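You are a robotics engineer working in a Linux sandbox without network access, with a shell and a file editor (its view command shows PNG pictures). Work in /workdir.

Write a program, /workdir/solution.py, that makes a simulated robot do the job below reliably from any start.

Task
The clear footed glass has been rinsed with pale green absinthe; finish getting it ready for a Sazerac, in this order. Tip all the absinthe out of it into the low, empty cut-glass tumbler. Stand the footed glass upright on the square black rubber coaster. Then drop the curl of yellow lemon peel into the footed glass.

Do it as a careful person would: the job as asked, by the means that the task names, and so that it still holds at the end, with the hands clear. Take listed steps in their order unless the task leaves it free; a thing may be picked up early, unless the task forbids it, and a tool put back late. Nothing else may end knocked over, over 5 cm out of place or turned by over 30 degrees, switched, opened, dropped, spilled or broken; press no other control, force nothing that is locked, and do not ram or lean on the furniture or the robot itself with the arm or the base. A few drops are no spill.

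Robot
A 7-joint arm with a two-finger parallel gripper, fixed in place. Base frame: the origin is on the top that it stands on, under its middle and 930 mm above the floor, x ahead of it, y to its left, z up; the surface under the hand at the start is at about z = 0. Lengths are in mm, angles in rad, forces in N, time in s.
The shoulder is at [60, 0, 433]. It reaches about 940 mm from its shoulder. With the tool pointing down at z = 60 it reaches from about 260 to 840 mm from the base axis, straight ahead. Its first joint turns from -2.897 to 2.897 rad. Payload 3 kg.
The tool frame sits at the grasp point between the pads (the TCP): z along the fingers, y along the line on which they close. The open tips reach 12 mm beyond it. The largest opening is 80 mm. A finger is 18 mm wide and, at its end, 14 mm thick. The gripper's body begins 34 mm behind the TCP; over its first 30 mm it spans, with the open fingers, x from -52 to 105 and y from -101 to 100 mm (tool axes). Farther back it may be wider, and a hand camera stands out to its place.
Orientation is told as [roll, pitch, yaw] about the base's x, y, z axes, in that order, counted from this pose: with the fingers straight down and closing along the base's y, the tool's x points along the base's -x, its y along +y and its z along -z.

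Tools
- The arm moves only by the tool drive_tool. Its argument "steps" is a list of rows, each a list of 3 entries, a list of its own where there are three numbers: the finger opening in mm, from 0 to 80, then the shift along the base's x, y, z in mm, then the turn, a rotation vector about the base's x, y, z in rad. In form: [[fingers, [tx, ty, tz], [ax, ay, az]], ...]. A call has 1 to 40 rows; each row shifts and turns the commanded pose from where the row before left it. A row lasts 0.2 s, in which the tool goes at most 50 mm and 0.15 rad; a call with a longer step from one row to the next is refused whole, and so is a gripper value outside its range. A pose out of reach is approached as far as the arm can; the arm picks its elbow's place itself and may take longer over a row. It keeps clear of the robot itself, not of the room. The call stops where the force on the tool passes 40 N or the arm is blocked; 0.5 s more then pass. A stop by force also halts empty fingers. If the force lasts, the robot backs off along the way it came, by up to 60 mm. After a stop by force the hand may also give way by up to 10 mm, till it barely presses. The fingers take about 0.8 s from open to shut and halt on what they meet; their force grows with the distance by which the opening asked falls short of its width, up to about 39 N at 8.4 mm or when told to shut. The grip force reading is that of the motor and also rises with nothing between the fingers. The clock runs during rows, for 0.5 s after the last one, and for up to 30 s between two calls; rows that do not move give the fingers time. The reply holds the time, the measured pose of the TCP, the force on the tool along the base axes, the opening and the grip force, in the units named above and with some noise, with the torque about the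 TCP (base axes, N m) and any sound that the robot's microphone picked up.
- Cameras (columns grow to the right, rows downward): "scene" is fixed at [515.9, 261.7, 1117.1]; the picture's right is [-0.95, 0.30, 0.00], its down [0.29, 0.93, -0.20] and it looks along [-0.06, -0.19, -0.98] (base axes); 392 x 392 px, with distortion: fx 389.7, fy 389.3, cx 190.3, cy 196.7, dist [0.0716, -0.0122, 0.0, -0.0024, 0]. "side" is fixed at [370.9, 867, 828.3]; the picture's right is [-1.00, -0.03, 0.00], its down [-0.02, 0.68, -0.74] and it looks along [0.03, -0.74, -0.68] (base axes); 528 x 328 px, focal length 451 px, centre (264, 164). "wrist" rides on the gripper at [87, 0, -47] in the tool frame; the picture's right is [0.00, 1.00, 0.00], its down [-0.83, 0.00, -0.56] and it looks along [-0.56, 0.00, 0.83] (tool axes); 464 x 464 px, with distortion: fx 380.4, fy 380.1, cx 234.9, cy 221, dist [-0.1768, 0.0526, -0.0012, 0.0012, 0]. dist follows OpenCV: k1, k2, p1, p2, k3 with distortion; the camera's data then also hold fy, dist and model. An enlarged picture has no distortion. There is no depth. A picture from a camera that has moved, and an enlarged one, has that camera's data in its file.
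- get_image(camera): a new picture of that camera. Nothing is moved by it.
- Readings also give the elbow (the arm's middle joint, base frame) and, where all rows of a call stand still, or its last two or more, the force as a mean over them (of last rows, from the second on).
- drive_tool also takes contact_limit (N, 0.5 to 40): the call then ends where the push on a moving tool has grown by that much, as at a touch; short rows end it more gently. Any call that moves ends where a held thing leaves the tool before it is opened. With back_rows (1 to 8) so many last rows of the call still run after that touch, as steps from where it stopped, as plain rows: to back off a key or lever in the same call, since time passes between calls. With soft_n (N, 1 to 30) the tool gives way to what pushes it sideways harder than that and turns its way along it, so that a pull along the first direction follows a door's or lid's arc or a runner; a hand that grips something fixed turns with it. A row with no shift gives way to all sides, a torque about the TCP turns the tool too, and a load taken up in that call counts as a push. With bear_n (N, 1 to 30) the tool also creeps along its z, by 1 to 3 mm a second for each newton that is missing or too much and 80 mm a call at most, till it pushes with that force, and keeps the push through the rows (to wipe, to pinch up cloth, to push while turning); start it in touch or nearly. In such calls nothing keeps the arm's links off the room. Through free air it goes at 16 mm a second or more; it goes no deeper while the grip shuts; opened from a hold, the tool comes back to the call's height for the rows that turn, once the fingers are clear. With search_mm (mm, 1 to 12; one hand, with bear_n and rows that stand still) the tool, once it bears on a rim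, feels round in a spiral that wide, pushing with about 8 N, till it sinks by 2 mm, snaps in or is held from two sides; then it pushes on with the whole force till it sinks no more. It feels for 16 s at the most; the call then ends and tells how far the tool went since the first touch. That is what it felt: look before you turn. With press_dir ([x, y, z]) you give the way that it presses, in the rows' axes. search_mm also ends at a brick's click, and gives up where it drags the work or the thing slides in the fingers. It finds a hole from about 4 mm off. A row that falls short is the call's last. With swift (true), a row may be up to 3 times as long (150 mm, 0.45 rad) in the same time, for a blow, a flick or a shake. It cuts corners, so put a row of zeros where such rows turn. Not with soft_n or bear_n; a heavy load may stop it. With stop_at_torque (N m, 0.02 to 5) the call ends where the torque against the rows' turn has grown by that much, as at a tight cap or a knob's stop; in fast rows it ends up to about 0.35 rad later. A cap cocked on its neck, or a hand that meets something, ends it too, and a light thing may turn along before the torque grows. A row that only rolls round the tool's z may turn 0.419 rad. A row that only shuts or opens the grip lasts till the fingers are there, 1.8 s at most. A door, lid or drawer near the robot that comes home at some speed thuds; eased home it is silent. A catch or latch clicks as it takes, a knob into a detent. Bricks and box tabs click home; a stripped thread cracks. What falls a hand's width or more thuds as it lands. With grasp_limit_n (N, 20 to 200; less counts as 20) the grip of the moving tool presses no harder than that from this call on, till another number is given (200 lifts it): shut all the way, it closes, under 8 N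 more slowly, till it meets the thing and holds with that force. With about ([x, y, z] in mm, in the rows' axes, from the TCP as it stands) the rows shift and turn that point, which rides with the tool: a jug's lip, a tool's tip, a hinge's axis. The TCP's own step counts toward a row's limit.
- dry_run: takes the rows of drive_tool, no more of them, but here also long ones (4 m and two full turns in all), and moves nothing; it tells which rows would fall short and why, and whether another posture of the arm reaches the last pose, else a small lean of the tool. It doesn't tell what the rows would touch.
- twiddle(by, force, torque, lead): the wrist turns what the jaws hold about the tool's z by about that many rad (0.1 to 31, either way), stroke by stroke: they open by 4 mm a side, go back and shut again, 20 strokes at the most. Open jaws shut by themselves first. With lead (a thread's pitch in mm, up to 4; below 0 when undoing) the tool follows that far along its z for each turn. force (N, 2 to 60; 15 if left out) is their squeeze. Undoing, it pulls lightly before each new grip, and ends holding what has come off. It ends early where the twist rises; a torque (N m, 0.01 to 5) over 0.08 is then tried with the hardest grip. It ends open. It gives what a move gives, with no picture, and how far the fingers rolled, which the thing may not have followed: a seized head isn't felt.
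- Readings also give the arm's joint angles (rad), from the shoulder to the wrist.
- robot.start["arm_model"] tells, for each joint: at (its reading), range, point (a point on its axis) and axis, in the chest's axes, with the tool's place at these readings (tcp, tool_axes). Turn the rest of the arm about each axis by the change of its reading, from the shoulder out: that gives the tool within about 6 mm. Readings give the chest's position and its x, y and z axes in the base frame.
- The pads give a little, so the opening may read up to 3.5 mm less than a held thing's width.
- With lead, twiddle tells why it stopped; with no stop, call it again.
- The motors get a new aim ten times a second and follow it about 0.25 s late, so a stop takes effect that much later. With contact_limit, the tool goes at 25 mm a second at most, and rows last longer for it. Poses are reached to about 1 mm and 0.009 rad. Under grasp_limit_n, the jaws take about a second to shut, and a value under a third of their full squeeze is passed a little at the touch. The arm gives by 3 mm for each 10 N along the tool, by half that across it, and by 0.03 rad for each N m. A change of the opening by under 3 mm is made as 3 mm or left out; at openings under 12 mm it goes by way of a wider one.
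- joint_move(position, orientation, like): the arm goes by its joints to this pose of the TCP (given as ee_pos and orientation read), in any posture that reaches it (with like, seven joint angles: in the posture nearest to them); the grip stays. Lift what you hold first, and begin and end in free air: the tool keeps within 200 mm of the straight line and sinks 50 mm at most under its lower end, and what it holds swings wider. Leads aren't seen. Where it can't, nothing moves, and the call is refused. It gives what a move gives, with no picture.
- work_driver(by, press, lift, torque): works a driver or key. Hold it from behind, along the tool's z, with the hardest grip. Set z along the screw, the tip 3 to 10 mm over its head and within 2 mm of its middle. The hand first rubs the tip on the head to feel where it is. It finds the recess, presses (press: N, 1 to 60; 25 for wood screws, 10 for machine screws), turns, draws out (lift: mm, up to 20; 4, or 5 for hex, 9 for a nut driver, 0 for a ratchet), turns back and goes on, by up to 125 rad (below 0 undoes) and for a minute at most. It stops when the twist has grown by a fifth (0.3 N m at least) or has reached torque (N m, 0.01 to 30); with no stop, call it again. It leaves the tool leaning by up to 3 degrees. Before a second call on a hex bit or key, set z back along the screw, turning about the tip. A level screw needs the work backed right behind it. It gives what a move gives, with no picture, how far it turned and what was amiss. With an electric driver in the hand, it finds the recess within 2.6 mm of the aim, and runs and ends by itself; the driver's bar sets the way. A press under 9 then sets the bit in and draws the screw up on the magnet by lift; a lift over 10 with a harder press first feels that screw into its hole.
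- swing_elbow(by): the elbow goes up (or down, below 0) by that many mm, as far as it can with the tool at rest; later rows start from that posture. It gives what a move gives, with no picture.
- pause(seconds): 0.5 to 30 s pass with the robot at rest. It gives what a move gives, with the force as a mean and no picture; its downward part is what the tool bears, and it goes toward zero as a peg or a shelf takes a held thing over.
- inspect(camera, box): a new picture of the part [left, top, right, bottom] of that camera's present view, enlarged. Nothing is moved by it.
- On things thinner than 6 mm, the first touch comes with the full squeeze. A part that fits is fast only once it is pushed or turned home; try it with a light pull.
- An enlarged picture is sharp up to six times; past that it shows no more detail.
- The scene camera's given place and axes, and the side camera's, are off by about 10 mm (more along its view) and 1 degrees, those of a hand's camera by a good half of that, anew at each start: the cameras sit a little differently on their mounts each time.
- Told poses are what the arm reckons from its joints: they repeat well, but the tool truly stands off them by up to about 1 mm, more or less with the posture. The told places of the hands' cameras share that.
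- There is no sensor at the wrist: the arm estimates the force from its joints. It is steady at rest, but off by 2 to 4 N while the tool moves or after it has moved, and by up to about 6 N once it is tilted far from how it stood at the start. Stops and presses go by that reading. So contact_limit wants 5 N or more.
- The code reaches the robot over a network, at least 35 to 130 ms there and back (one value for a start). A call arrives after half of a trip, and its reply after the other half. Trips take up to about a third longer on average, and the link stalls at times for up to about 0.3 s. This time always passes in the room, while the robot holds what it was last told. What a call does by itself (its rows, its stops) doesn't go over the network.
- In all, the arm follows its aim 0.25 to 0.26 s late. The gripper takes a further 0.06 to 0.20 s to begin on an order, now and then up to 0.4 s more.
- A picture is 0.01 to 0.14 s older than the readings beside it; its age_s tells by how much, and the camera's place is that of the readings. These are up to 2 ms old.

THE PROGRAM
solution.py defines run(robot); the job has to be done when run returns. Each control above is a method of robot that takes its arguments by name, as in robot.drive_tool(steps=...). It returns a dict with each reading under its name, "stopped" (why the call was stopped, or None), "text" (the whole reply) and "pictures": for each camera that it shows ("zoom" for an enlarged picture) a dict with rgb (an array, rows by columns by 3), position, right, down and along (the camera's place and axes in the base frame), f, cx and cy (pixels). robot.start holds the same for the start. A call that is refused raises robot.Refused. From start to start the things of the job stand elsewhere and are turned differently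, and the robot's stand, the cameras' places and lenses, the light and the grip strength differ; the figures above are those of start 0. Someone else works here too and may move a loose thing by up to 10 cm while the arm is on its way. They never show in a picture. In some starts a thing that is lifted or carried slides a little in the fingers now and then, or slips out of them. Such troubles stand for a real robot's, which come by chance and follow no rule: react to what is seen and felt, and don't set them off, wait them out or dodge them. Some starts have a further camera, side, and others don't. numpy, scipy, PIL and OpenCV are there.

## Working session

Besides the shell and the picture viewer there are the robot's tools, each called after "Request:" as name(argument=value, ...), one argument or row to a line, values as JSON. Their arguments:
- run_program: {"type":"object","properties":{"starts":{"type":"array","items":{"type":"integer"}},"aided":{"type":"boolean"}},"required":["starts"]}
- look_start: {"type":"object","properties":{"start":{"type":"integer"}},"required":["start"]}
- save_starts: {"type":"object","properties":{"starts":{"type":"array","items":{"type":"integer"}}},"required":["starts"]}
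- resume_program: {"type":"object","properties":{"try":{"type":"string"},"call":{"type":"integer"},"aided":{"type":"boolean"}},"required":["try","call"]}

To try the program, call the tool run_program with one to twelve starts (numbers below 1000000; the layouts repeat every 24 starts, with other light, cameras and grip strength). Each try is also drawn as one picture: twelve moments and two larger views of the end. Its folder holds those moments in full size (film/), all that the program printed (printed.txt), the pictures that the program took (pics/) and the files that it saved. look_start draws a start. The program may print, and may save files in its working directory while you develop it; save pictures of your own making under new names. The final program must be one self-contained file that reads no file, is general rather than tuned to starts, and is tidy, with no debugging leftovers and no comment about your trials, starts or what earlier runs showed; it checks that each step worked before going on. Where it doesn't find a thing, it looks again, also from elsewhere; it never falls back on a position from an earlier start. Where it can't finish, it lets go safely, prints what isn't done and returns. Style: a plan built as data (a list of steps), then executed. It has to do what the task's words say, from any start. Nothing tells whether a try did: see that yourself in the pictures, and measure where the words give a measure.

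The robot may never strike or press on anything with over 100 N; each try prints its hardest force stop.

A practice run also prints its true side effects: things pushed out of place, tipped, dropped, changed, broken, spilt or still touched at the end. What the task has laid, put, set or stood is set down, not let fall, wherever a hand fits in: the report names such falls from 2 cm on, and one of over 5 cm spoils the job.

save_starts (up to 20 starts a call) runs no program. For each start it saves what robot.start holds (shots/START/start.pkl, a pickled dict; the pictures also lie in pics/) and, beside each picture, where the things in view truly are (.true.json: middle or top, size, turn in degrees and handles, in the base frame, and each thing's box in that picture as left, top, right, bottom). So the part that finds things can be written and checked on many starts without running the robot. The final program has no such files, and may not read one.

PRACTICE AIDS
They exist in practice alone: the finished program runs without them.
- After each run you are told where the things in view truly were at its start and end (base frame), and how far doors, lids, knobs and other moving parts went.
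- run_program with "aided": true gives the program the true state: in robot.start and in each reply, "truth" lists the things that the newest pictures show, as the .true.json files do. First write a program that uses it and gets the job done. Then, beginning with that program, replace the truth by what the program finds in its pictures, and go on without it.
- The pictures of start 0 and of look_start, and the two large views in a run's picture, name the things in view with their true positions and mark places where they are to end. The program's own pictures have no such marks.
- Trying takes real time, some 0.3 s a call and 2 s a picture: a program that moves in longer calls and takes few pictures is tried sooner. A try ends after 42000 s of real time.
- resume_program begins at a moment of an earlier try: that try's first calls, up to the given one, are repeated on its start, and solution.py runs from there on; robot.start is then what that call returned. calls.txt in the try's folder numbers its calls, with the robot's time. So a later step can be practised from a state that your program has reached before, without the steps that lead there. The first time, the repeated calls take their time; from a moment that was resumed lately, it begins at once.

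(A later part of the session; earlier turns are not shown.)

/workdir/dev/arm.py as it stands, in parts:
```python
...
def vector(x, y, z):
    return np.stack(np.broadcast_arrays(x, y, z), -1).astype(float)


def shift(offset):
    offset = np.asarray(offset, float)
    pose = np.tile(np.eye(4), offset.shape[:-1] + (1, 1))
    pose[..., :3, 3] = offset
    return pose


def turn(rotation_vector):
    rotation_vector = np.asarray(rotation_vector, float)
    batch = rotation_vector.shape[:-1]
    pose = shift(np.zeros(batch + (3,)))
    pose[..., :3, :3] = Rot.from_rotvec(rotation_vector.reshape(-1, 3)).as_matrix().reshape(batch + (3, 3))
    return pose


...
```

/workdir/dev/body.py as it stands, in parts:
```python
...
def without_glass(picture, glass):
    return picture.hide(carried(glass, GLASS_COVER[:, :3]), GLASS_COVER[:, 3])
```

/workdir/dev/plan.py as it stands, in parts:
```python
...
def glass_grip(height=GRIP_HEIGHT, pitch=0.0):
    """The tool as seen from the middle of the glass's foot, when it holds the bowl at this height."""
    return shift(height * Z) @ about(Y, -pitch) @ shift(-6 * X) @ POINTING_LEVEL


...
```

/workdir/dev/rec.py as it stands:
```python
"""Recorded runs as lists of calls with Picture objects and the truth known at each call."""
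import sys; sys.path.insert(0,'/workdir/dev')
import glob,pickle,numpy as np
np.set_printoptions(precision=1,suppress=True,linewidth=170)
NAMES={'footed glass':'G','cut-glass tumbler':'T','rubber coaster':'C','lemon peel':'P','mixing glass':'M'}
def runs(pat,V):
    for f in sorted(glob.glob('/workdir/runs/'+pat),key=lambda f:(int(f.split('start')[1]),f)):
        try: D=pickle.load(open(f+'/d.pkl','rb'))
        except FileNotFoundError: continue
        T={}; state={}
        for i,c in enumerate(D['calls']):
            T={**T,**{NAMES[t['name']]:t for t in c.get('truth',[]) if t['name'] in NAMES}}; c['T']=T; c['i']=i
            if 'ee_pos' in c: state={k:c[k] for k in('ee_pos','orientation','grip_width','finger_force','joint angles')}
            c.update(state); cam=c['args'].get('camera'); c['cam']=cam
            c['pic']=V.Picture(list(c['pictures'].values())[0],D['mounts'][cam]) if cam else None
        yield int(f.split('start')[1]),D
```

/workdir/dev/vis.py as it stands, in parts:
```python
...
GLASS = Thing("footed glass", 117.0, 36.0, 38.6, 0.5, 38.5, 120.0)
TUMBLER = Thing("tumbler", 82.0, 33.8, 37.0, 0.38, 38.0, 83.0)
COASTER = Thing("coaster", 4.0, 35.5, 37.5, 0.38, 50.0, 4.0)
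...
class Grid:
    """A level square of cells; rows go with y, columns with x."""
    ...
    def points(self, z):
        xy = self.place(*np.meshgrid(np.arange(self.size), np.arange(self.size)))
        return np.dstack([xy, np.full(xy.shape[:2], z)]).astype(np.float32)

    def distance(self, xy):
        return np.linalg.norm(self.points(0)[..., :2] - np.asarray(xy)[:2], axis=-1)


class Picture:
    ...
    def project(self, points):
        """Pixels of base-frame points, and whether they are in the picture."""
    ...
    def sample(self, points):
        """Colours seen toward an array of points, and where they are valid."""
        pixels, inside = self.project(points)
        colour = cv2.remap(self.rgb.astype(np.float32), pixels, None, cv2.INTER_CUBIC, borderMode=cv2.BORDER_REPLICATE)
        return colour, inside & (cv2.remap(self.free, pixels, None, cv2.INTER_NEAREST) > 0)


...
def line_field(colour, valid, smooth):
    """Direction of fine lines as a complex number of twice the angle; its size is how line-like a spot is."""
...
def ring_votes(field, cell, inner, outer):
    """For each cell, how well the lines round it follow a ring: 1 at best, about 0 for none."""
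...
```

```bash
cd /workdir; sed -n '/take_glass/,$p' runs/012_start10/log.txt | cut -c1-200 | head -110; cat > dev/t1.py <<'EOF'
from rec import *
import vis as V
from body import *
ims=[]
for s,D in runs('012_*',V):
    cs=[c for c in D['calls'] if c['cam']=='wrist' and c['who'][:1]==['tip_glass'] and 'check_grip' not in c['who']]
    c=cs[0]; p=c['pic']; T=np.array(c['T']['T']['centre']); im=(255*(p.rgb/255)**.7).astype(np.uint8); a=np.radians(np.arange(0,360,12))
    px,ins=p.project(vector(T[0]+37*np.cos(a),T[1]+37*np.sin(a),83))
    for q in px[ins]: cv2.circle(im,tuple(int(round(v)) for v in q),1,(255,0,0),-1)
    tool=shift(c['ee_pos'])@turn(Rot.from_euler('xyz',c['orientation']).as_rotvec())@POINTING_DOWN
    g=Grid(T,60,.8); v=ring_votes(line_field(*p.sample(g.points(82)),2),.8,33.8,37); print(s,v[g.distance(T)<6].max(),v[g.distance(T)>8].max())
    without_glass(p,tool@np.linalg.inv(glass_grip())); ims.append(np.vstack([im,(im*(.4+.6*p.free[...,None])).astype(np.uint8)]))
cv2.imwrite('/workdir/pics/m.png',cv2.resize(np.hstack(ims)[...,::-1],None,fx=.8,fy=.8,interpolation=cv2.INTER_AREA))
EOF
cd dev; python3 t1.py
```

```text
44 drive_tool take_glass 39.6 [371.0, 96.0, 356.0] 79.9 0.2 [1.2, 1.0, 0.9]  
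45 joint_move take_glass 41.4 [438.0, -30.0, 477.0] 79.9 0.0 [1.0, 0.4, 0.7]  
46 joint_move take_glass 43.2 [425.0, -147.0, 342.0] 79.9 0.0 [1.7, 1.3, -1.1]  
47 joint_move take_glass 44.8 [349.0, -240.0, 207.0] 79.9 0.1 [2.9, 2.0, 0.0]  
48 joint_move take_glass 46.3 [346.0, -370.0, 186.0] 79.9 0.1 [2.9, 2.5, -0.1]  
SEEN footed glass [ 261.15 -372.22]
50 drive_tool take_glass 51.8 [324.0, -372.0, 75.0] 79.9 0.0 [2.8, 3.0, 0.0]  
READY [ 259.65 -372.22    0.8 ] 0.8965725741543613
52 drive_tool take_glass 55.2 [265.0, -373.0, 76.0] 79.9 0.0 [3.4, 1.4, 0.4]  
53 drive_tool take_glass 56.4 [266.0, -373.0, 76.0] 68.0 30.1 [3.5, 1.5, 0.1]  
PITCH 76.0 [-2.5  1.5 -1.5] 0.9
55 drive_tool take_glass 60.4 [266.0, -372.0, 250.0] 68.0 30.2 [3.0, 1.1, -2.8]   G=[260, -372, 232, 0]
PITCH 76.0 [-2.5  1.5 -1.5] 0.94
ROUTE 0 (array([-0.61,  0.7 , -0.09,  1.91, -0.73,  1.94, -0.39]), array([-120.,   -1.]), np.float64(5.71989641106226))
59 drive_tool carry_to_tumbler 66.8 [444.0, -290.0, 251.0] 68.0 30.5 [1.9, 1.5, -1.8]   G=[443, -285, 233, 0]
PITCH 76.0 [-1.5  1.5  0. ] 0.81
61 drive_tool tip_glass 71.2 [443.0, -290.0, 142.0] 68.0 30.3 [0.0, 1.3, -2.7]   G=[441, -297, 125, 40]
PITCH 76.0 [-0.5  0.   0. ] 0.83
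Setback in the step 'tip the absinthe into the tumbler': the tumbler isn't where it was.
63 drive_tool recover 74.3 [444.0, -290.0, 251.0] 68.0 30.0 [1.5, 1.5, -1.1]   G=[443, -284, 233, 0]
ROUTE 0 (array([-0.74,  0.94, -0.26,  1.46,  0.78,  2.28,  0.34]), array([184.]), np.float64(3.184694942591893))
65 drive_tool find_lost/carry_glass 82.7 [262.0, -367.0, 251.0] 68.0 29.8 [2.9, 0.2, -0.9]   G=[261, -372, 233, 0]
PITCH 76.0 [-1.  0.  0.] 0.95
68 drive_tool find_lost/set_glass_down 89.8 [261.0, -367.0, 102.0] 68.0 30.2 [0.9, 0.7, 0.7]   G=[260, -372, 84, 0]
PITCH 76.0 [-1.  0.  0.] 0.93
70 drive_tool find_lost/set_glass_down 93.8 [261.0, -367.0, 76.0] 68.0 30.1 [2.2, 1.5, 1.1] stopped in row 16: the force on the tool changed by as much as was ask  G=[260, -372, 58, 0]
TOUCH [ 259.4  -373.22    0.31]
71 drive_tool set_glass_down/release_glass 95.0 [261.0, -367.0, 76.0] 79.9 0.0 [2.4, 0.9, 1.1]  
72 drive_tool set_glass_down/release_glass 97.8 [276.0, -314.0, 76.0] 79.9 0.1 [2.0, 0.9, 1.8]  
73 drive_tool set_glass_down/release_glass 100.1 [275.0, -314.0, 187.0] 79.9 0.0 [2.5, 0.2, 1.6]  
74 joint_move search/look_at 101.7 [292.0, -330.0, 278.0] 79.9 0.0 [2.4, 0.6, 1.4]  
75 joint_move search/look_at 103.5 [364.0, -228.0, 317.0] 79.9 0.0 [0.7, 0.5, 1.1]  
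76 joint_move search/look_at 104.8 [402.0, -190.0, 368.0] 79.9 0.2 [0.2, -0.1, 0.8]  
SEEN tumbler [ 449.09 -185.16]
ROUTE 0 (array([-0.58,  1.  , -0.02,  1.53, -0.69,  2.05, -0.39]), array([180.]), np.float64(7.869967277307436))
79 drive_tool take_glass 107.5 [402.0, -190.0, 368.0] 79.9 0.0 [0.0, -0.2, 0.5]  
80 joint_move take_glass 109.1 [402.0, -245.0, 334.0] 79.9 0.2 [1.5, 0.5, 0.4]  
81 joint_move take_glass 111.0 [376.0, -340.0, 239.0] 79.9 0.0 [3.0, 2.0, -0.3]  
82 joint_move take_glass 112.3 [345.0, -373.0, 186.0] 79.9 0.1 [2.6, 2.1, 0.0]  
SEEN footed glass [ 260.97 -372.18]
84 drive_tool take_glass 117.8 [322.0, -372.0, 75.0] 79.9 0.0 [4.2, 1.8, 0.3]  
READY [ 260.22 -372.18    0.8 ] 0.8941848251845811
86 drive_tool take_glass 121.2 [266.0, -372.0, 76.0] 79.9 0.1 [2.9, 2.9, 0.9]  
87 drive_tool take_glass 122.7 [266.0, -372.0, 76.0] 68.0 30.2 [2.5, 2.1, 0.7]  
PITCH 76.0 [-1.   1.5 -1.5] 0.9
89 drive_tool take_glass 126.6 [266.0, -372.0, 250.0] 68.0 30.1 [2.5, 2.1, -2.9]   G=[259, -372, 232, 0]
PITCH 76.0 [-1.   1.5 -1.5] 0.93
ROUTE 0 (array([-0.6 ,  0.71, -0.09,  1.91, -0.73,  1.94, -0.39]), array([-120.,   -1.]), np.float64(5.6970296087814996))
93 drive_tool carry_to_tumbler 133.0 [443.0, -290.0, 251.0] 68.0 30.5 [0.9, 1.1, -1.8]   G=[443, -283, 233, 0]
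PITCH 76.0 [-0.5  1.5  0. ] 0.78
95 drive_tool tip_glass 137.4 [443.0, -290.0, 142.0] 68.0 29.9 [0.0, 1.2, -3.3]   G=[442, -296, 125, 40]
PITCH 76.0 [-2.   1.5  0. ] 0.81
Setback in the step 'tip the absinthe into the tumbler': the tumbler isn't where it was.
97 drive_tool recover 140.5 [443.0, -290.0, 252.0] 68.0 30.9 [1.6, 1.8, -2.5]   G=[443, -283, 234, 0]
ROUTE 0 (array([-0.74,  0.95, -0.26,  1.46,  0.78,  2.29,  0.33]), array([184.]), np.float64(3.2005089197882928))
99 drive_tool find_lost/carry_glass 149.2 [262.0, -366.0, 251.0] 67.3 28.2 [2.2, 1.5, -0.5]   G=[260, -372, 235, 1]
PITCH 73.0 [-0.5  1.5  0. ] 0.92
102 drive_tool find_lost/set_glass_down 156.3 [261.0, -366.0, 99.0] 67.3 28.0 [2.2, 1.1, -0.1]   G=[260, -372, 84, 1]
PITCH 73.0 [-1.5  1.5 -1.5] 0.91
104 drive_tool find_lost/set_glass_down 160.0 [262.0, -366.0, 74.0] 67.3 28.4 [3.3, 0.7, 2.0] stopped in row 15: the force on the tool changed by as much as was ask  G=[260, -372, 58, 1]
TOUCH [ 259.89 -372.27    0.74]
105 drive_tool set_glass_down/release_glass 161.2 [262.0, -366.0, 74.0] 79.9 0.0 [3.0, 0.3, 1.8]  
106 drive_tool set_glass_down/release_glass 164.1 [276.0, -314.0, 74.0] 79.9 0.0 [1.9, 0.3, 1.2]  
107 drive_tool set_glass_down/release_glass 166.3 [276.0, -313.0, 184.0] 79.9 0.1 [1.0, 0.0, 2.4]  
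108 joint_move search/look_at 168.1 [268.0, -316.0, 267.0] 79.9 0.0 [1.5, 1.7, 0.6]  
109 joint_move search/look_at 169.6 [288.0, -249.0, 272.0] 79.9 0.0 [1.2, 1.2, 0.6]  
110 joint_move search/look_at 171.1 [354.0, -178.0, 296.0] 79.9 0.0 [0.1, 0.6, 0.2]  
111 joint_move search/look_at 172.7 [423.0, -147.0, 368.0] 79.9 0.0 [0.0, 0.7, 0.2]  
SEEN tumbler [ 448.37 -186.28]
ROUTE 0 (array([-0.58,  1.  , -0.02,  1.53, -0.69,  2.05, -0.39]), array([180.]), np.float64(7.89161554489451))
114 drive_tool take_glass 175.6 [422.0, -147.0, 368.0] 79.9 0.1 [0.0, 0.7, 0.3]  
115 joint_move take_glass 177.3 [415.0, -198.0, 323.0] 79.9 0.1 [0.4, -0.2, -0.3]  
116 joint_move take_glass 179.2 [374.0, -318.0, 228.0] 79.9 0.0 [2.0, 2.2, 0.2]  
117 joint_move take_glass 180.5 [346.0, -373.0, 186.0] 79.9 0.0 [3.0, 2.7, -0.3]  
SEEN footed glass [ 260.93 -372.09]
119 drive_tool take_glass 186.0 [323.0, -372.0, 75.0] 79.9 0.0 [2.4, 2.2, 0.1]  
READY [ 262.43 -372.84    1.6 ] 0.8955071417839973
121 drive_tool take_glass 189.4 [268.0, -373.0, 76.0] 79.9 0.1 [3.2, 2.7, 0.5]  
122 drive_tool take_glass 190.8 [268.0, -373.0, 76.0] 68.0 30.0 [2.9, 2.1, -0.3]  
PITCH 76.0 [-1.   1.5 -1.5] 0.87
124 drive_tool take_glass 194.8 [268.0, -373.0, 251.0] 67.0 26.4 [3.1, 1.9, -2.7]   G=[260, -373, 236, 1]
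PITCH 71.7 [1.  1.5 0. ] 0.87
ROUTE 0 (array([-0.61,  0.71, -0.09,  1.89, -0.73,  1.95, -0.4 ]), array([-120.,   -1.]), np.float64(5.855352708981967))
128 drive_tool carry_to_tumbler 201.2 [442.0, -291.0, 246.0] 67.0 26.3 [1.2, 1.4, -2.1]   G=[442, -282, 232, 1]
PITCH 71.7 [ 0.5  1.5 -1.5] 0.68
130 drive_tool tip_glass 205.6 [441.0, -293.0, 140.0] 66.3 24.1 [0.6, 1.7, -2.3]   G=[440, -293, 126, 41]
PITCH 68.6 [ 1.   1.5 -1.5] 0.73
Setback in the step 'tip the absinthe into the tumbler': the tumbler isn't where it was.
132 drive_tool recover 208.7 [443.0, -291.0, 246.0] 66.3 24.0 [1.9, 1.7, -1.6]   G=[442, -282, 235, 1]
ROUTE 0 (array([-0.75,  0.95, -0.25,  1.46,  0.78,  2.28,  0.33]), array([104.]), np.float64(5.144230969247879))
134 drive_tool find_lost/carry_glass 214.8 [268.0, -373.0, 243.0] 66.3 23.9 [2.8, 2.1, -2.8]   G=[260, -372, 231, 1]
PITCH 68.6 [1.5 1.5 0. ] 0.88
137 drive_tool find_lost/set_glass_down 221.7 [268.0, -373.0, 93.0] 66.3 24.2 [2.5, 2.2, -2.1]   G=[259, -372, 82, 1]
PITCH 68.6 [1.  1.5 0. ] 0.83
139 drive_tool find_lost/set_glass_down 225.3 [268.0, -373.0, 70.0] 66.3 23.8 [3.3, 2.3, -2.6] stopped in row 15: the force on the tool changed by as much as was ask  G=[259, -372, 59, 0]
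TOUCH [ 262.12 -372.59    1.39]
140 drive_tool set_glass_down/release_glass 226.5 [268.0, -373.0, 70.0] 79.9 0.1 [2.8, 1.9, -0.4]  
141 drive_tool set_glass_down/release_glass 229.3 [322.0, -377.0, 70.0] 79.9 0.0 [2.3, 3.1, 0.6]  
142 drive_tool set_glass_down/release_glass 231.5 [324.0, -378.0, 180.0] 79.9 0.1 [3.1, 1.0, -0.5]  
143 joint_move search/look_at 233.3 [358.0, -352.0, 244.0] 79.9 0.0 [1.9, 1.0, -0.3]  
144 joint_move search/look_at 235.1 [413.0, -256.0, 352.0] 79.9 0.2 [0.6, -0.1, 1.6]  
145 joint_move search/look_at 236.4 [402.0, -190.0, 368.0] 79.9 0.0 [-0.3, 0.2, -0.1]  
SEEN tumbler [ 448.91 -185.31]
ROUTE 0 (array([-0.95,  1.01,  0.48,  1.66, -1.03,  2.2 , -0.2 ]), array([190.]), np.float64(8.061011908887506))
148 drive_tool take_glass 239.3 [402.0, -190.0, 368.0] 79.9 0.0 [-0.1, 0.1, 0.1]  
149 joint_move take_glass 241.1 [389.0, -240.0, 329.0] 79.9 0.1 [0.9, 2.1, 0.5]  
150 joint_move take_glass 243.0 [367.0, -325.0, 239.0] 79.9 0.1 [2.2, 1.1, 0.6]  
151 joint_move take_glass 244.3 [347.0, -358.0, 186.0] 79.9 0.0 [2.3, 3.2, -0.6]  
SEEN footed glass [ 260.63 -372.16]
153 drive_tool take_glass 249.8 [321.0, -362.0, 75.0] 79.9 0.0 [2.3, 1.7, 0.8]  
2 0.37986207 0.24961367
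8 0.43952388 0.24385566
9 0.5181377 0.34734508
10 0.47204226 0.38487107
```

View /workdir/pics/m.png

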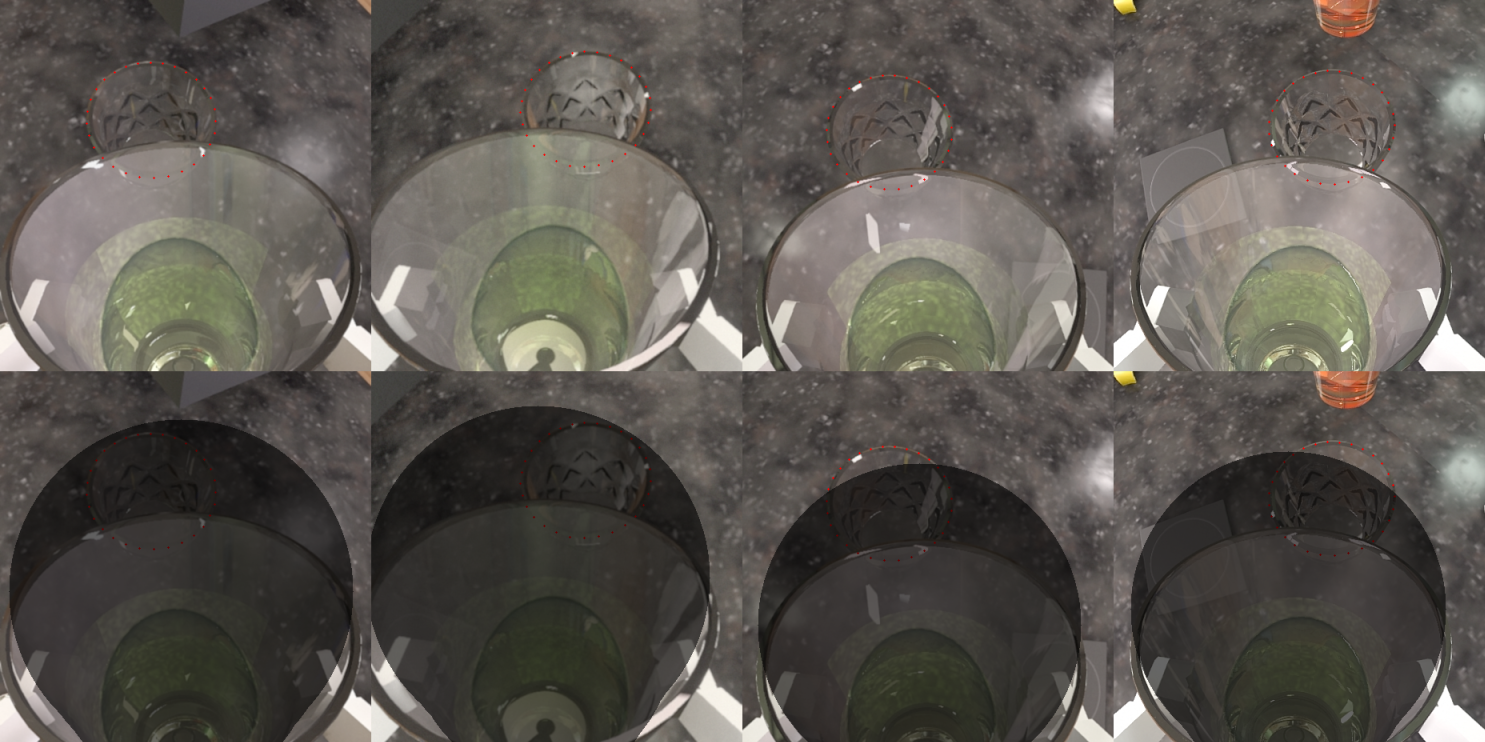

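```bash
cd /workdir; sed -n '/^153 /,$p' runs/012_start10/log.txt | cut -c1-200; grep -h -E "READY|TOUCH|ROUTE|release_glass.*G=" runs/012_start{2,8,9}/log.txt | cut -c1-170; python3 dev/grips.py '012_*'
```

```text
153 drive_tool take_glass 249.8 [321.0, -362.0, 75.0] 79.9 0.0 [2.3, 1.7, 0.8]  
READY [ 259.89 -372.3     0.8 ] 0.9009887359954498
155 drive_tool take_glass 253.2 [266.0, -372.0, 76.0] 79.9 0.0 [3.0, 2.4, 0.0]  
156 drive_tool take_glass 254.4 [266.0, -372.0, 76.0] 69.0 29.7 [2.8, 2.2, 0.6]  
PITCH 76.0 [-4.   1.5 -1.5] 0.88
158 drive_tool take_glass 258.4 [265.0, -370.0, 251.0] 69.0 29.7 [2.7, 1.9, -2.5]   G=[259, -371, 233, 0]
PITCH 76.0 [-4.5  1.5  0. ] 0.93
ROUTE 0 (array([-1.04,  0.7 ,  0.42,  2.  , -1.01,  2.07, -0.25]), array([-120.,    1.]), np.float64(5.828592147708144))
162 drive_tool carry_to_tumbler 264.8 [494.0, -281.0, 250.0] 68.3 27.4 [2.3, 1.8, -3.7]   G=[492, -274, 235, 1]
PITCH 73.0 [-1.   1.5 -1.5] 0.74
164 drive_tool tip_glass 269.2 [496.0, -281.0, 142.0] 67.7 25.3 [0.8, 1.6, -2.8]   G=[499, -284, 126, 40]
PITCH 70.3 [ 1.  -1.5 -1.5] 0.68
Setback in the step 'tip the absinthe into the tumbler': the tumbler isn't where it was.
166 drive_tool recover 272.3 [493.0, -281.0, 249.0] 67.7 25.3 [1.4, 1.6, -3.0]   G=[491, -274, 235, 1]
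ROUTE 0 (array([-0.95,  1.1 ,  0.19,  1.19,  0.56,  2.29,  0.58]), array([112.]), np.float64(4.269107955811308))
168 drive_tool find_lost/carry_glass 278.9 [267.0, -370.0, 246.0] 66.7 25.6 [2.0, 2.2, -2.2]   G=[260, -372, 233, 1]
PITCH 66.0 [ 2.  -1.5  0. ] 0.76
171 drive_tool find_lost/set_glass_down 286.1 [266.0, -371.0, 89.0] 66.7 25.5 [3.0, 2.4, -2.1]   G=[258, -373, 77, 5]
PITCH 66.0 [ 1.5 -1.5  0. ] 0.79
173 drive_tool find_lost/set_glass_down 288.6 [267.0, -372.0, 74.0] 66.7 26.0 [2.4, 2.4, -1.8] stopped in row 9: the arm was blocked; the commanded pose is now the m  G=[258, -373, 62, 5]
TOUCH [ 260.18 -372.7     8.76]
PITCH 66.0 [ 2.  -1.5 -1.5] 0.78
175 drive_tool find_lost/set_glass_down 290.1 [267.0, -372.0, 73.0] 66.7 25.2 [2.4, 2.1, -2.1] stopped in row 4: the force on the tool changed by as much as was aske 
TOUCH [ 261.3  -373.61    7.54]
PITCH 66.0 [ 2.  -1.5  0. ] 0.79
177 drive_tool find_lost/set_glass_down 291.5 [268.0, -373.0, 73.0] 66.7 25.2 [2.4, 1.9, -2.5] stopped in row 3: the force on the tool changed by as much as was aske  G=[260, -374, 61, 5]
TOUCH [ 262.13 -373.91    7.93]
Setback in the step 'tip the absinthe into the tumbler': the footed glass doesn't come to stand.
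178 drive_tool recover 292.2 [268.0, -373.0, 73.0] 66.7 25.5 [1.3, 1.6, -3.0] stopped in row 1: the arm was blocked (forearm on something outside);  
Setback in the step 'tip the absinthe into the tumbler': the hand was stopped (stopped in row 1: the arm was blocked (forearm on something outside); the commanded pose is now the measured one).
PITCH 66.0 [ 2.  -1.5  0. ] 0.76
180 drive_tool let_go/set_glass_down 293.3 [268.0, -372.0, 73.0] 66.7 25.6 [1.9, 1.7, -1.9] stopped in row 2: the arm was blocked (forearm on something outside);  
Not done: tip the absinthe into the tumbler; stand the footed glass on the coaster; drop the lemon peel into the footed glass
cpu 27.287332815000003 {'mixing glass': array([455.28, -19.97]), 'tumbler': array([ 448.91, -185.31]), 'coaster': array([ 323.68, -209.71]), 'lemon peel': array([189.36,  23.57])}
ROUTE 0 (array([0.8 , 0.74, 0.4 , 2.21, 2.1 , 1.23, 0.06]), array([120.]), np.float64(21.664858983034563))
READY [ 77.39 665.71  -0.8 ] 0.8607902946052971
ROUTE 0 (array([0.83, 0.69, 0.54, 2.09, 2.19, 1.04, 0.14]), array([140.,   1.]), np.float64(20.029480925069848))
ROUTE 0 (array([0.77, 0.89, 0.3 , 1.57, 0.04, 2.26, 0.26]), array([80., -1.]), np.float64(22.75720317981622))
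ROUTE 0 (array([ 1.11,  0.76,  0.64,  2.02, -0.82,  2.19, -0.02]), array([-20.,   1.]), np.float64(20.037043185064242))
ROUTE 0 (array([ 1.03,  0.86,  0.49,  1.72, -0.44,  2.28,  0.09]), array([-176.]), np.float64(2.3860621561505364))
TOUCH [ 76.91 666.74   0.04]
ROUTE 0 (array([0.8 , 0.74, 0.4 , 2.2 , 2.11, 1.22, 0.06]), array([120.]), np.float64(21.765654470188746))
READY [ 76.84 666.17  -0.8 ] 0.8387784853086366
ROUTE 0 (array([0.88, 0.67, 0.49, 2.09, 2.22, 1.07, 0.15]), array([140.,   1.]), np.float64(20.240722642669525))
ROUTE 0 (array([0.8 , 0.89, 0.27, 1.56, 0.04, 2.28, 0.23]), array([0., 1.]), np.float64(20.010946466658684))
ROUTE 0 (array([0.79, 0.89, 0.27, 1.56, 0.04, 2.26, 0.23]), array([80., -1.]), np.float64(22.66395352570399))
ROUTE 0 (array([ 1.16,  0.74,  0.59,  2.03, -0.81,  2.17, -0.04]), array([-200.]), np.float64(2.9233236929467967))
TOUCH [ 78.07 667.     0.41]
ROUTE 0 (array([ 0.75,  0.73, -0.35,  2.21,  2.09,  1.67,  0.31]), array([90.]), np.float64(9.647223402331507))
READY [489.62 462.32   0.8 ] 0.8513233059055203
ROUTE 0 (array([ 0.82,  0.6 , -0.27,  2.16,  2.17,  1.47,  0.42]), array([60., -1.]), np.float64(8.243655252335868))
ROUTE 0 (array([ 0.48,  0.69, -0.64,  2.14,  0.81,  2.13,  0.  ]), array([80.,  1.]), np.float64(8.0074839432588))
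ROUTE 0 (array([ 0.96,  0.86, -0.19,  1.59, -0.11,  2.25, -0.21]), array([-152.]), np.float64(2.2352006938213966))
ROUTE 0 (array([ 0.8 ,  0.58, -0.23,  2.18,  2.21,  1.44,  0.38]), array([80., -1.]), np.float64(8.307988070162292))
ROUTE 0 (array([ 0.52,  0.77, -0.55,  1.93,  0.66,  2.2 ,  0.  ]), array([80., -1.]), np.float64(8.315447751215062))
ROUTE 0 (array([ 1.01,  0.83, -0.13,  1.67, -0.34,  2.17, -0.3 ]), array([-168.]), np.float64(2.4121241980118713))
ROUTE 0 (array([ 0.81,  0.59, -0.26,  2.18,  2.2 ,  1.45,  0.4 ]), array([80., -1.]), np.float64(8.215537683048673))
ROUTE 0 (array([ 0.51,  0.77, -0.54,  1.92,  0.65,  2.2 ,  0.  ]), array([80., -1.]), np.float64(8.914294468418886))
ROUTE 0 (array([ 1.02,  0.82, -0.12,  1.68, -0.36,  2.16, -0.3 ]), array([-168.]), np.float64(2.4157754509563474))
TOUCH [489.22 461.89   0.05]
ROUTE 0 (array([ 0.38,  0.66, -0.38,  2.4 ,  1.68,  1.79,  0.14]), array([90.]), np.float64(6.008654602170957))
READY [454.35 286.33   0.8 ] 0.9067779373336624
ROUTE 0 (array([ 0.46,  0.44, -0.26,  2.47,  1.81,  1.62,  0.26]), array([20.,  1.]), np.float64(4.640526134158007))
ROUTE 0 (array([ 0.78,  0.52, -0.07,  2.26,  1.17,  1.74,  0.32]), array([-32.]), np.float64(1.923382373946755))
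ROUTE 0 (array([ 0.45,  0.44, -0.26,  2.46,  1.79,  1.63,  0.27]), array([20.,  1.]), np.float64(4.637195406681841))
ROUTE 0 (array([ 0.78,  0.54, -0.07,  2.24,  1.15,  1.75,  0.33]), array([-32.]), np.float64(2.201655183449123))
ROUTE 0 (array([ 0.45,  0.45, -0.26,  2.45,  1.77,  1.63,  0.27]), array([0., 1.]), np.float64(4.631736917383233))
ROUTE 0 (array([ 0.72,  0.39, -0.07,  2.53,  1.38,  1.64,  0.21]), array([-16.]), np.float64(1.555157814499107))
ROUTE 0 (array([ 0.48,  0.43, -0.28,  2.48,  1.83,  1.63,  0.26]), array([20.,  1.]), np.float64(4.639033121510993))
ROUTE 0 (array([ 0.76,  0.52, -0.05,  2.26,  1.16,  1.74,  0.32]), array([-32.]), np.float64(1.851016109507752))
ROUTE 0 (array([ 0.46,  0.44, -0.27,  2.46,  1.8 ,  1.63,  0.27]), array([20.,  1.]), np.float64(4.636001121108752))
ROUTE 0 (array([ 0.76,  0.53, -0.04,  2.24,  1.15,  1.75,  0.33]), array([-32.]), np.float64(2.180315866717336))
ROUTE 0 (array([ 0.47,  0.45, -0.28,  2.45,  1.78,  1.64,  0.28]), array([20.,  1.]), np.float64(4.632937750503906))
ROUTE 0 (array([ 0.77,  0.54, -0.05,  2.22,  1.13,  1.76,  0.33]), array([-40.]), np.float64(2.1273372325306044))
TOUCH [454.18 285.52  -0.39]
2 tak(-3,0,-0,t-0,w80.1) tak(-2,-1,0,t-0,w68.4) tak(-2,-1,-0,t-0,w68.4) car(-2,1,1,t-0,w68.4) tip(-1,1,1,t0,w68.4) rec(-2,1,1,t-0,w68.4) car(-1,0,1,t-0,w68.4) tip(-0,-0,1,t0,w68.4) rec(-1,0,1,t-0,w68.4) car(-2,1,0,t1,w68.4) tip(-1,1,1,t0,w68.4) rec(-1,1,1,t-0,w68.4) rec(-2,-1,1,t-0,w68.4) rec(-2,-1,0,t-0,w68.4) rec(-2,-1,-0,t-0,w68.4) rec(-2,-0,-0,t-0,w80.1) tak(-4,-2,-0,t-0,w80.1) tak(-3,-1,-1,t-0,w68.7) tak(-3,-1,0,t-0,w68.7) car(-3,1,0,t-0,w68.7) tip(-3,1,1,t-0,w68.7) rec(-2,1,-0,t-0,w68.7) car(-3,1,1,t-0,w68.7) tip(-2,1,0,t0,w68.7) rec(-3,1,0,t-0,w68.7) car(-2,0,1,t-0,w68.7) tip(-2,0,1,t-0,w68.7) let(-2,0,0,t-0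,w68.7) let(-4,-1,-1,t-0,w68.7) let(-3,-1,0,t-0,w68.7) let(-3,-1,-0,t-0,w68.7) let(-3,-1,-0,t-0,w79.8)
8 tak(-2,0,0,t-0,w79.9) tak(-2,0,0,t-0,w68.7) tak(-2,0,1,t-0,w68.6) car(-2,0,1,t-0,w68.6) tip(-1,0,1,t-0,w68.6) rec(-1,-0,1,t-0,w68.6) car(-2,-1,1,t-0,w68.6) tip(-2,-1,1,t0,w68.6) rec(-2,-0,0,t-0,w68.6) rec(-2,0,1,t1,w68.6) car(-2,-1,1,t-0,w68.6) tip(-1,-0,1,t0,w68.6) rec(-2,-0,1,t-0,w68.6) car(-1,-1,0,t1,w68.6) tip(-1,-1,2,t-0,w68.6) rec(-2,-1,1,t1,w68.6) rec(-2,0,1,t-0,w68.6) car(-2,-0,1,t-0,w68.6) tip(-1,0,1,t0,w68.6) rec(-1,-0,0,t-0,w68.6) car(-2,-1,1,t1,w68.6) tip(-1,-1,2,t0,w68.6) let(-2,-1,1,t1,w68.6) let(-1,1,0,t-0,w68.6) let(-2,0,0,t-0,w68.6) let(-2,0,0,t-0,w68.6) let(-2,0,0,t-0,w79.7)
9 tak(-1,3,-0,t-0,w80.0) tak(-1,1,-0,t-0,w69.1) tak(-1,1,0,t1,w69.1) car(-0,1,1,t-0,w69.1) tip(0,1,1,t0,w69.1) rec(-0,1,0,t-1,w69.1) rec(-1,0,0,t1,w69.1) car(0,1,0,t1,w69.1) tip(-1,0,1,t-1,w69.1) rec(-1,1,1,t-0,w69.1) rec(-1,1,1,t-0,w69.1) car(-0,1,1,t-0,w69.1) tip(-0,1,0,t-1,w69.1) rec(-0,0,0,t1,w69.1) rec(-1,1,0,t1,w69.1) car(-0,1,-0,t1,w69.1) tip(-0,1,1,t0,w69.1) rec(-0,0,0,t-0,w69.1) rec(-0,0,0,t-0,w69.1) car(-0,0,1,t1,w69.1) tip(-0,-0,0,t0,w69.1) rec(-1,-0,-0,t1,w69.1) rec(-1,1,1,t1,w69.1) car(-0,1,-0,t1,w69.1) tip(-1,0,1,t-1,w69.1) let(-0,0,0,t-0,w69.1) let(-1,1,1,t-0,w69.1) let(-1,1,1,t1,w69.1) let(-1,1,0,t-0,w69.1) let(-1,1,0,t-0,w80.0)
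10 tak(-1,-1,-0,t-0,w79.9) tak(-1,-1,-0,t-0,w68.0) tak(-0,-0,-0,t-0,w68.0) car(-1,-0,-0,t-0,w68.0) tip(0,0,0,t0,w68.0) rec(-0,0,0,t-0,w68.0) rec(-1,0,0,t-0,w68.0) rec(-1,0,-0,t-0,w68.0) rec(-1,0,-0,t-0,w68.0) rec(-1,0,-0,t-0,w79.9) tak(0,-0,-0,t-0,w79.9) tak(0,0,-1,t-0,w68.0) tak(1,0,-0,t-0,w68.0) car(1,-0,-0,t-0,w68.0) tip(1,-0,1,t-0,w68.0) rec(1,-0,0,t-0,w68.0) rec(0,0,2,t1,w67.3) rec(-0,0,3,t1,w67.3) rec(-0,0,2,t1,w67.3) rec(-0,0,2,t-0,w79.9) tak(2,-1,-0,t-0,w79.9) tak(2,-1,-0,t-0,w68.0) tak(2,-0,3,t1,w67.0) car(3,-0,4,t1,w67.0) tip(3,-1,7,t1,w66.3) rec(3,-0,7,t1,w66.3) rec(3,-0,6,t1,w66.3) rec(3,-0,7,t1,w66.3) rec(3,-0,7,t-0,w66.3) rec(2,-1,6,t-0,w79.9) tak(0,-1,-0,t-0,w79.9) tak(1,0,-0,t-0,w69.0) tak(0,-0,0,t-0,w69.0) car(1,-0,3,t1,w68.3) tip(1,-0,3,t-0,w67.7) rec(1,-0,4,t1,w67.7) rec(1,0,5,t1,w66.7) rec(1,0,5,t-1,w66.7) rec(2,-0,5,t-1,w66.7) rec(1,0,5,t-1,w66.7) rec(1,-0,5,t-1,w66.7) rec(0,-0,5,t-1,w66.7) let(1,1,6,t-1,w66.7)
```

View /workdir/runs/012_start10/film.png

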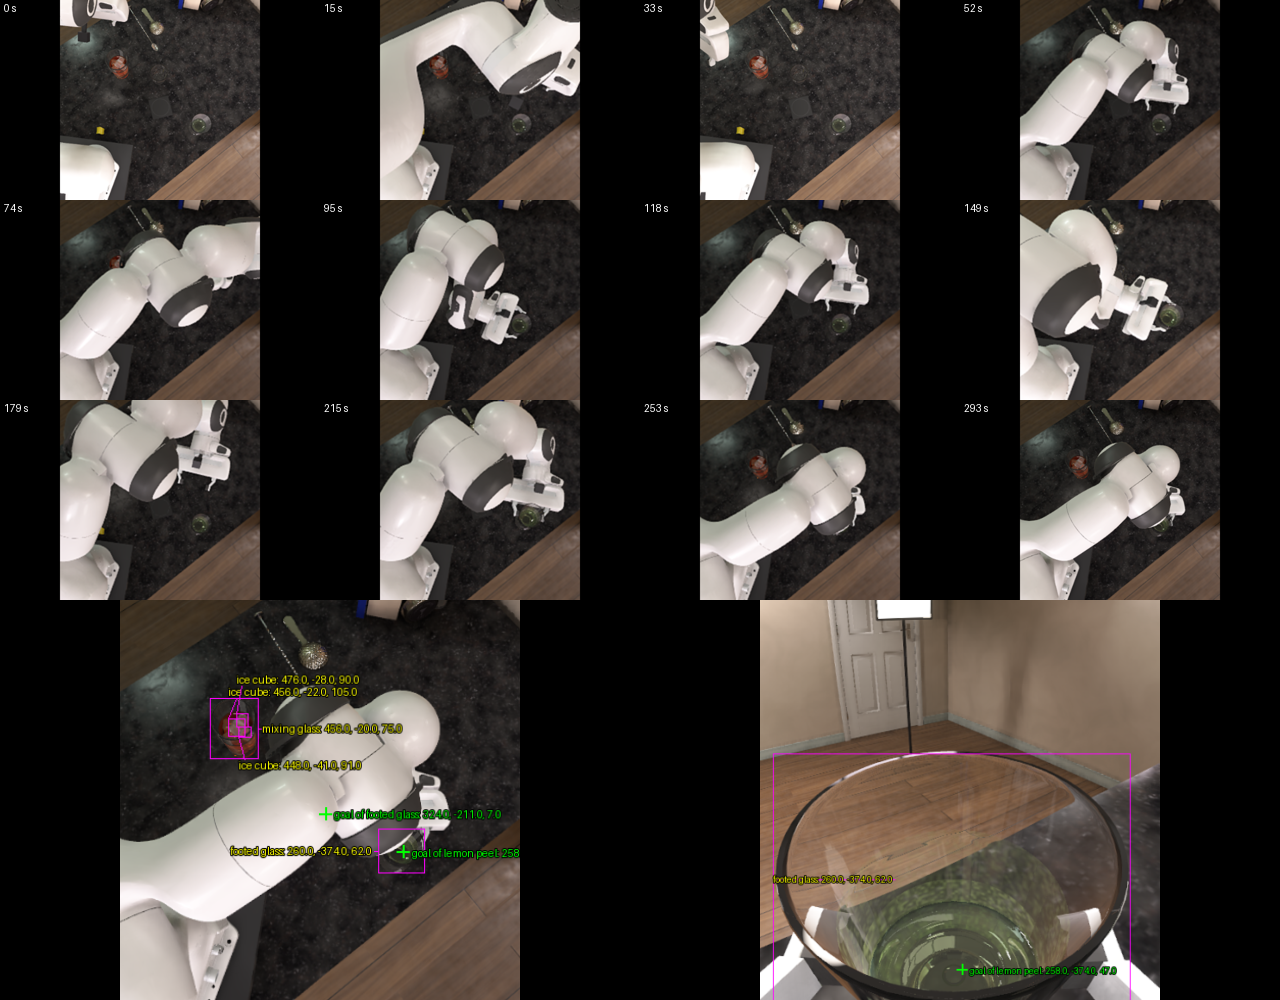

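```bash
cd /workdir/dev; cat > t1.py <<'EOF'
from rec import *
import vis as V
from body import *
P=[]
for s,D in runs('012_*',V):
    cs=[c for c in D['calls'] if c['cam']=='wrist' and c['who'][:1]==['tip_glass'] and 'check_grip' not in c['who']]
    for c in cs[:3]: P.append((c['pic'],np.array(c['T']['T']['centre'])))
for cell,sm in((.8,2),(.5,2),(.5,3),(.4,3)):
  for lev,a,b in((82,33.8,37),(83,33.5,37),(83,34,36),(83,35,37),(83,33,35),(83,34.5,36.5)):
    out=[]
    for p,T in P:
        g=Grid(T,90,cell); v=ring_votes(line_field(*p.sample(g.points(lev)),sm),cell,a,b); d=g.distance(T); out.append((v[d<6].max(),v[d>8].max()))
    out=np.array(out); print(cell,sm,lev,a,b,'true min %.2f mean %.2f false max %.2f  min margin %.2f'%(out[:,0].min(),out[:,0].mean(),out[:,1].max(),(out[:,0]-out[:,1]).min()))
EOF
python3 t1.py
```

```text
0.8 2 82 33.8 37 true min 0.36 mean 0.46 false max 0.39  min margin 0.09
0.8 2 83 33.5 37 true min 0.36 mean 0.45 false max 0.36  min margin 0.10
0.8 2 83 34 36 true min 0.37 mean 0.46 false max 0.37  min margin 0.11
0.8 2 83 35 37 true min 0.36 mean 0.44 false max 0.36  min margin 0.08
0.8 2 83 33 35 true min 0.37 mean 0.47 false max 0.38  min margin 0.03
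0.8 2 83 34.5 36.5 true min 0.37 mean 0.46 false max 0.37  min margin 0.10
0.5 2 82 33.8 37 true min 0.42 mean 0.51 false max 0.36  min margin 0.14
0.5 2 83 33.5 37 true min 0.41 mean 0.50 false max 0.36  min margin 0.14
0.5 2 83 34 36 true min 0.42 mean 0.53 false max 0.38  min margin 0.15
0.5 2 83 35 37 true min 0.43 mean 0.50 false max 0.37  min margin 0.10
0.5 2 83 33 35 true min 0.40 mean 0.52 false max 0.38  min margin 0.13
0.5 2 83 34.5 36.5 true min 0.43 mean 0.52 false max 0.38  min margin 0.13
0.5 3 82 33.8 37 true min 0.38 mean 0.49 false max 0.39  min margin 0.12
0.5 3 83 33.5 37 true min 0.38 mean 0.48 false max 0.37  min margin 0.12
0.5 3 83 34 36 true min 0.39 mean 0.50 false max 0.38  min margin 0.13
0.5 3 83 35 37 true min 0.39 mean 0.48 false max 0.36  min margin 0.09
0.5 3 83 33 35 true min 0.37 mean 0.50 false max 0.41  min margin 0.07
0.5 3 83 34.5 36.5 true min 0.39 mean 0.49 false max 0.37  min margin 0.11
0.4 3 82 33.8 37 true min 0.40 mean 0.51 false max 0.38  min margin 0.13
0.4 3 83 33.5 37 true min 0.40 mean 0.50 false max 0.36  min margin 0.12
0.4 3 83 34 36 true min 0.40 mean 0.52 false max 0.37  min margin 0.14
0.4 3 83 35 37 true min 0.42 mean 0.50 false max 0.37  min margin 0.09
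0.4 3 83 33 35 true min 0.38 mean 0.52 false max 0.40  min margin 0.11
0.4 3 83 34.5 36.5 true min 0.41 mean 0.51 false max 0.37  min margin 0.12
```

```bash
cd /workdir/dev; cat > t2.py <<'EOF'
from rec import *
import vis as V
from body import *
import collections
R=collections.defaultdict(list)
for s,D in runs(sys.argv[1],V):
    for c in D['calls']:
        if c['name']!='inspect' or 'mosaic' in c['who'] or c['cam']=='scene' and c['who'][0]=='survey': continue
        p=c['pic']
        for k,th in(('G',GLASS),('T',TUMBLER),('C',COASTER)):
            if k not in c['T']: continue
            T=np.array(c['T'][k]['centre']); px,ins=p.project(np.r_[T[:2],th.level][None]); n=p.rgb.shape[0]
            if not ins[0] or px.min()<.2*n or px.max()>.8*n or T[2]>70 or c['cam']=='scene': continue
            if k=='C' and np.linalg.norm(T[:2]-c['T']['G']['centre'][:2])<60: continue
            res=np.linalg.norm(np.r_[T[:2],th.level]-p.told_place)/p.focal[0]; o=[res]
            for cell in(.8,np.clip(res,.45,.8)):
                g=Grid(T,110,cell); v=ring_votes(line_field(*p.sample(g.points(th.level)),2),cell,th.inner,th.outer); d=g.distance(T); o+=[v[d<6].max(),v[d>9].max()]
            R[k,int(p.told_place[2]>350)].append(o)
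np.set_printoptions(precision=2)
for k,v in sorted(R.items()): v=np.array(v); print(k,len(v),'min',v.min(0),'mean',v.mean(0),'max',v.max(0))
EOF
python3 t2.py '01[012]_*'
```

```text
('C', 0) 6 min [1.27 0.75 0.44 0.75 0.44] mean [1.3  0.81 0.48 0.81 0.48] max [1.43 0.82 0.49 0.82 0.49]
('C', 1) 19 min [0.57 0.54 0.39 0.64 0.37] mean [0.72 0.78 0.43 0.83 0.42] max [1.21 0.85 0.72 0.91 0.72]
('G', 0) 29 min [0.35 0.67 0.24 0.72 0.23] mean [0.6  0.8  0.35 0.82 0.33] max [0.62 0.88 0.48 0.89 0.42]
('G', 1) 33 min [0.38 0.77 0.23 0.77 0.23] mean [0.64 0.83 0.34 0.84 0.32] max [0.82 0.91 0.48 0.92 0.43]
('T', 1) 17 min [0.58 0.51 0.3  0.55 0.3 ] mean [0.64 0.59 0.36 0.62 0.36] max [0.8  0.7  0.44 0.73 0.45]
```

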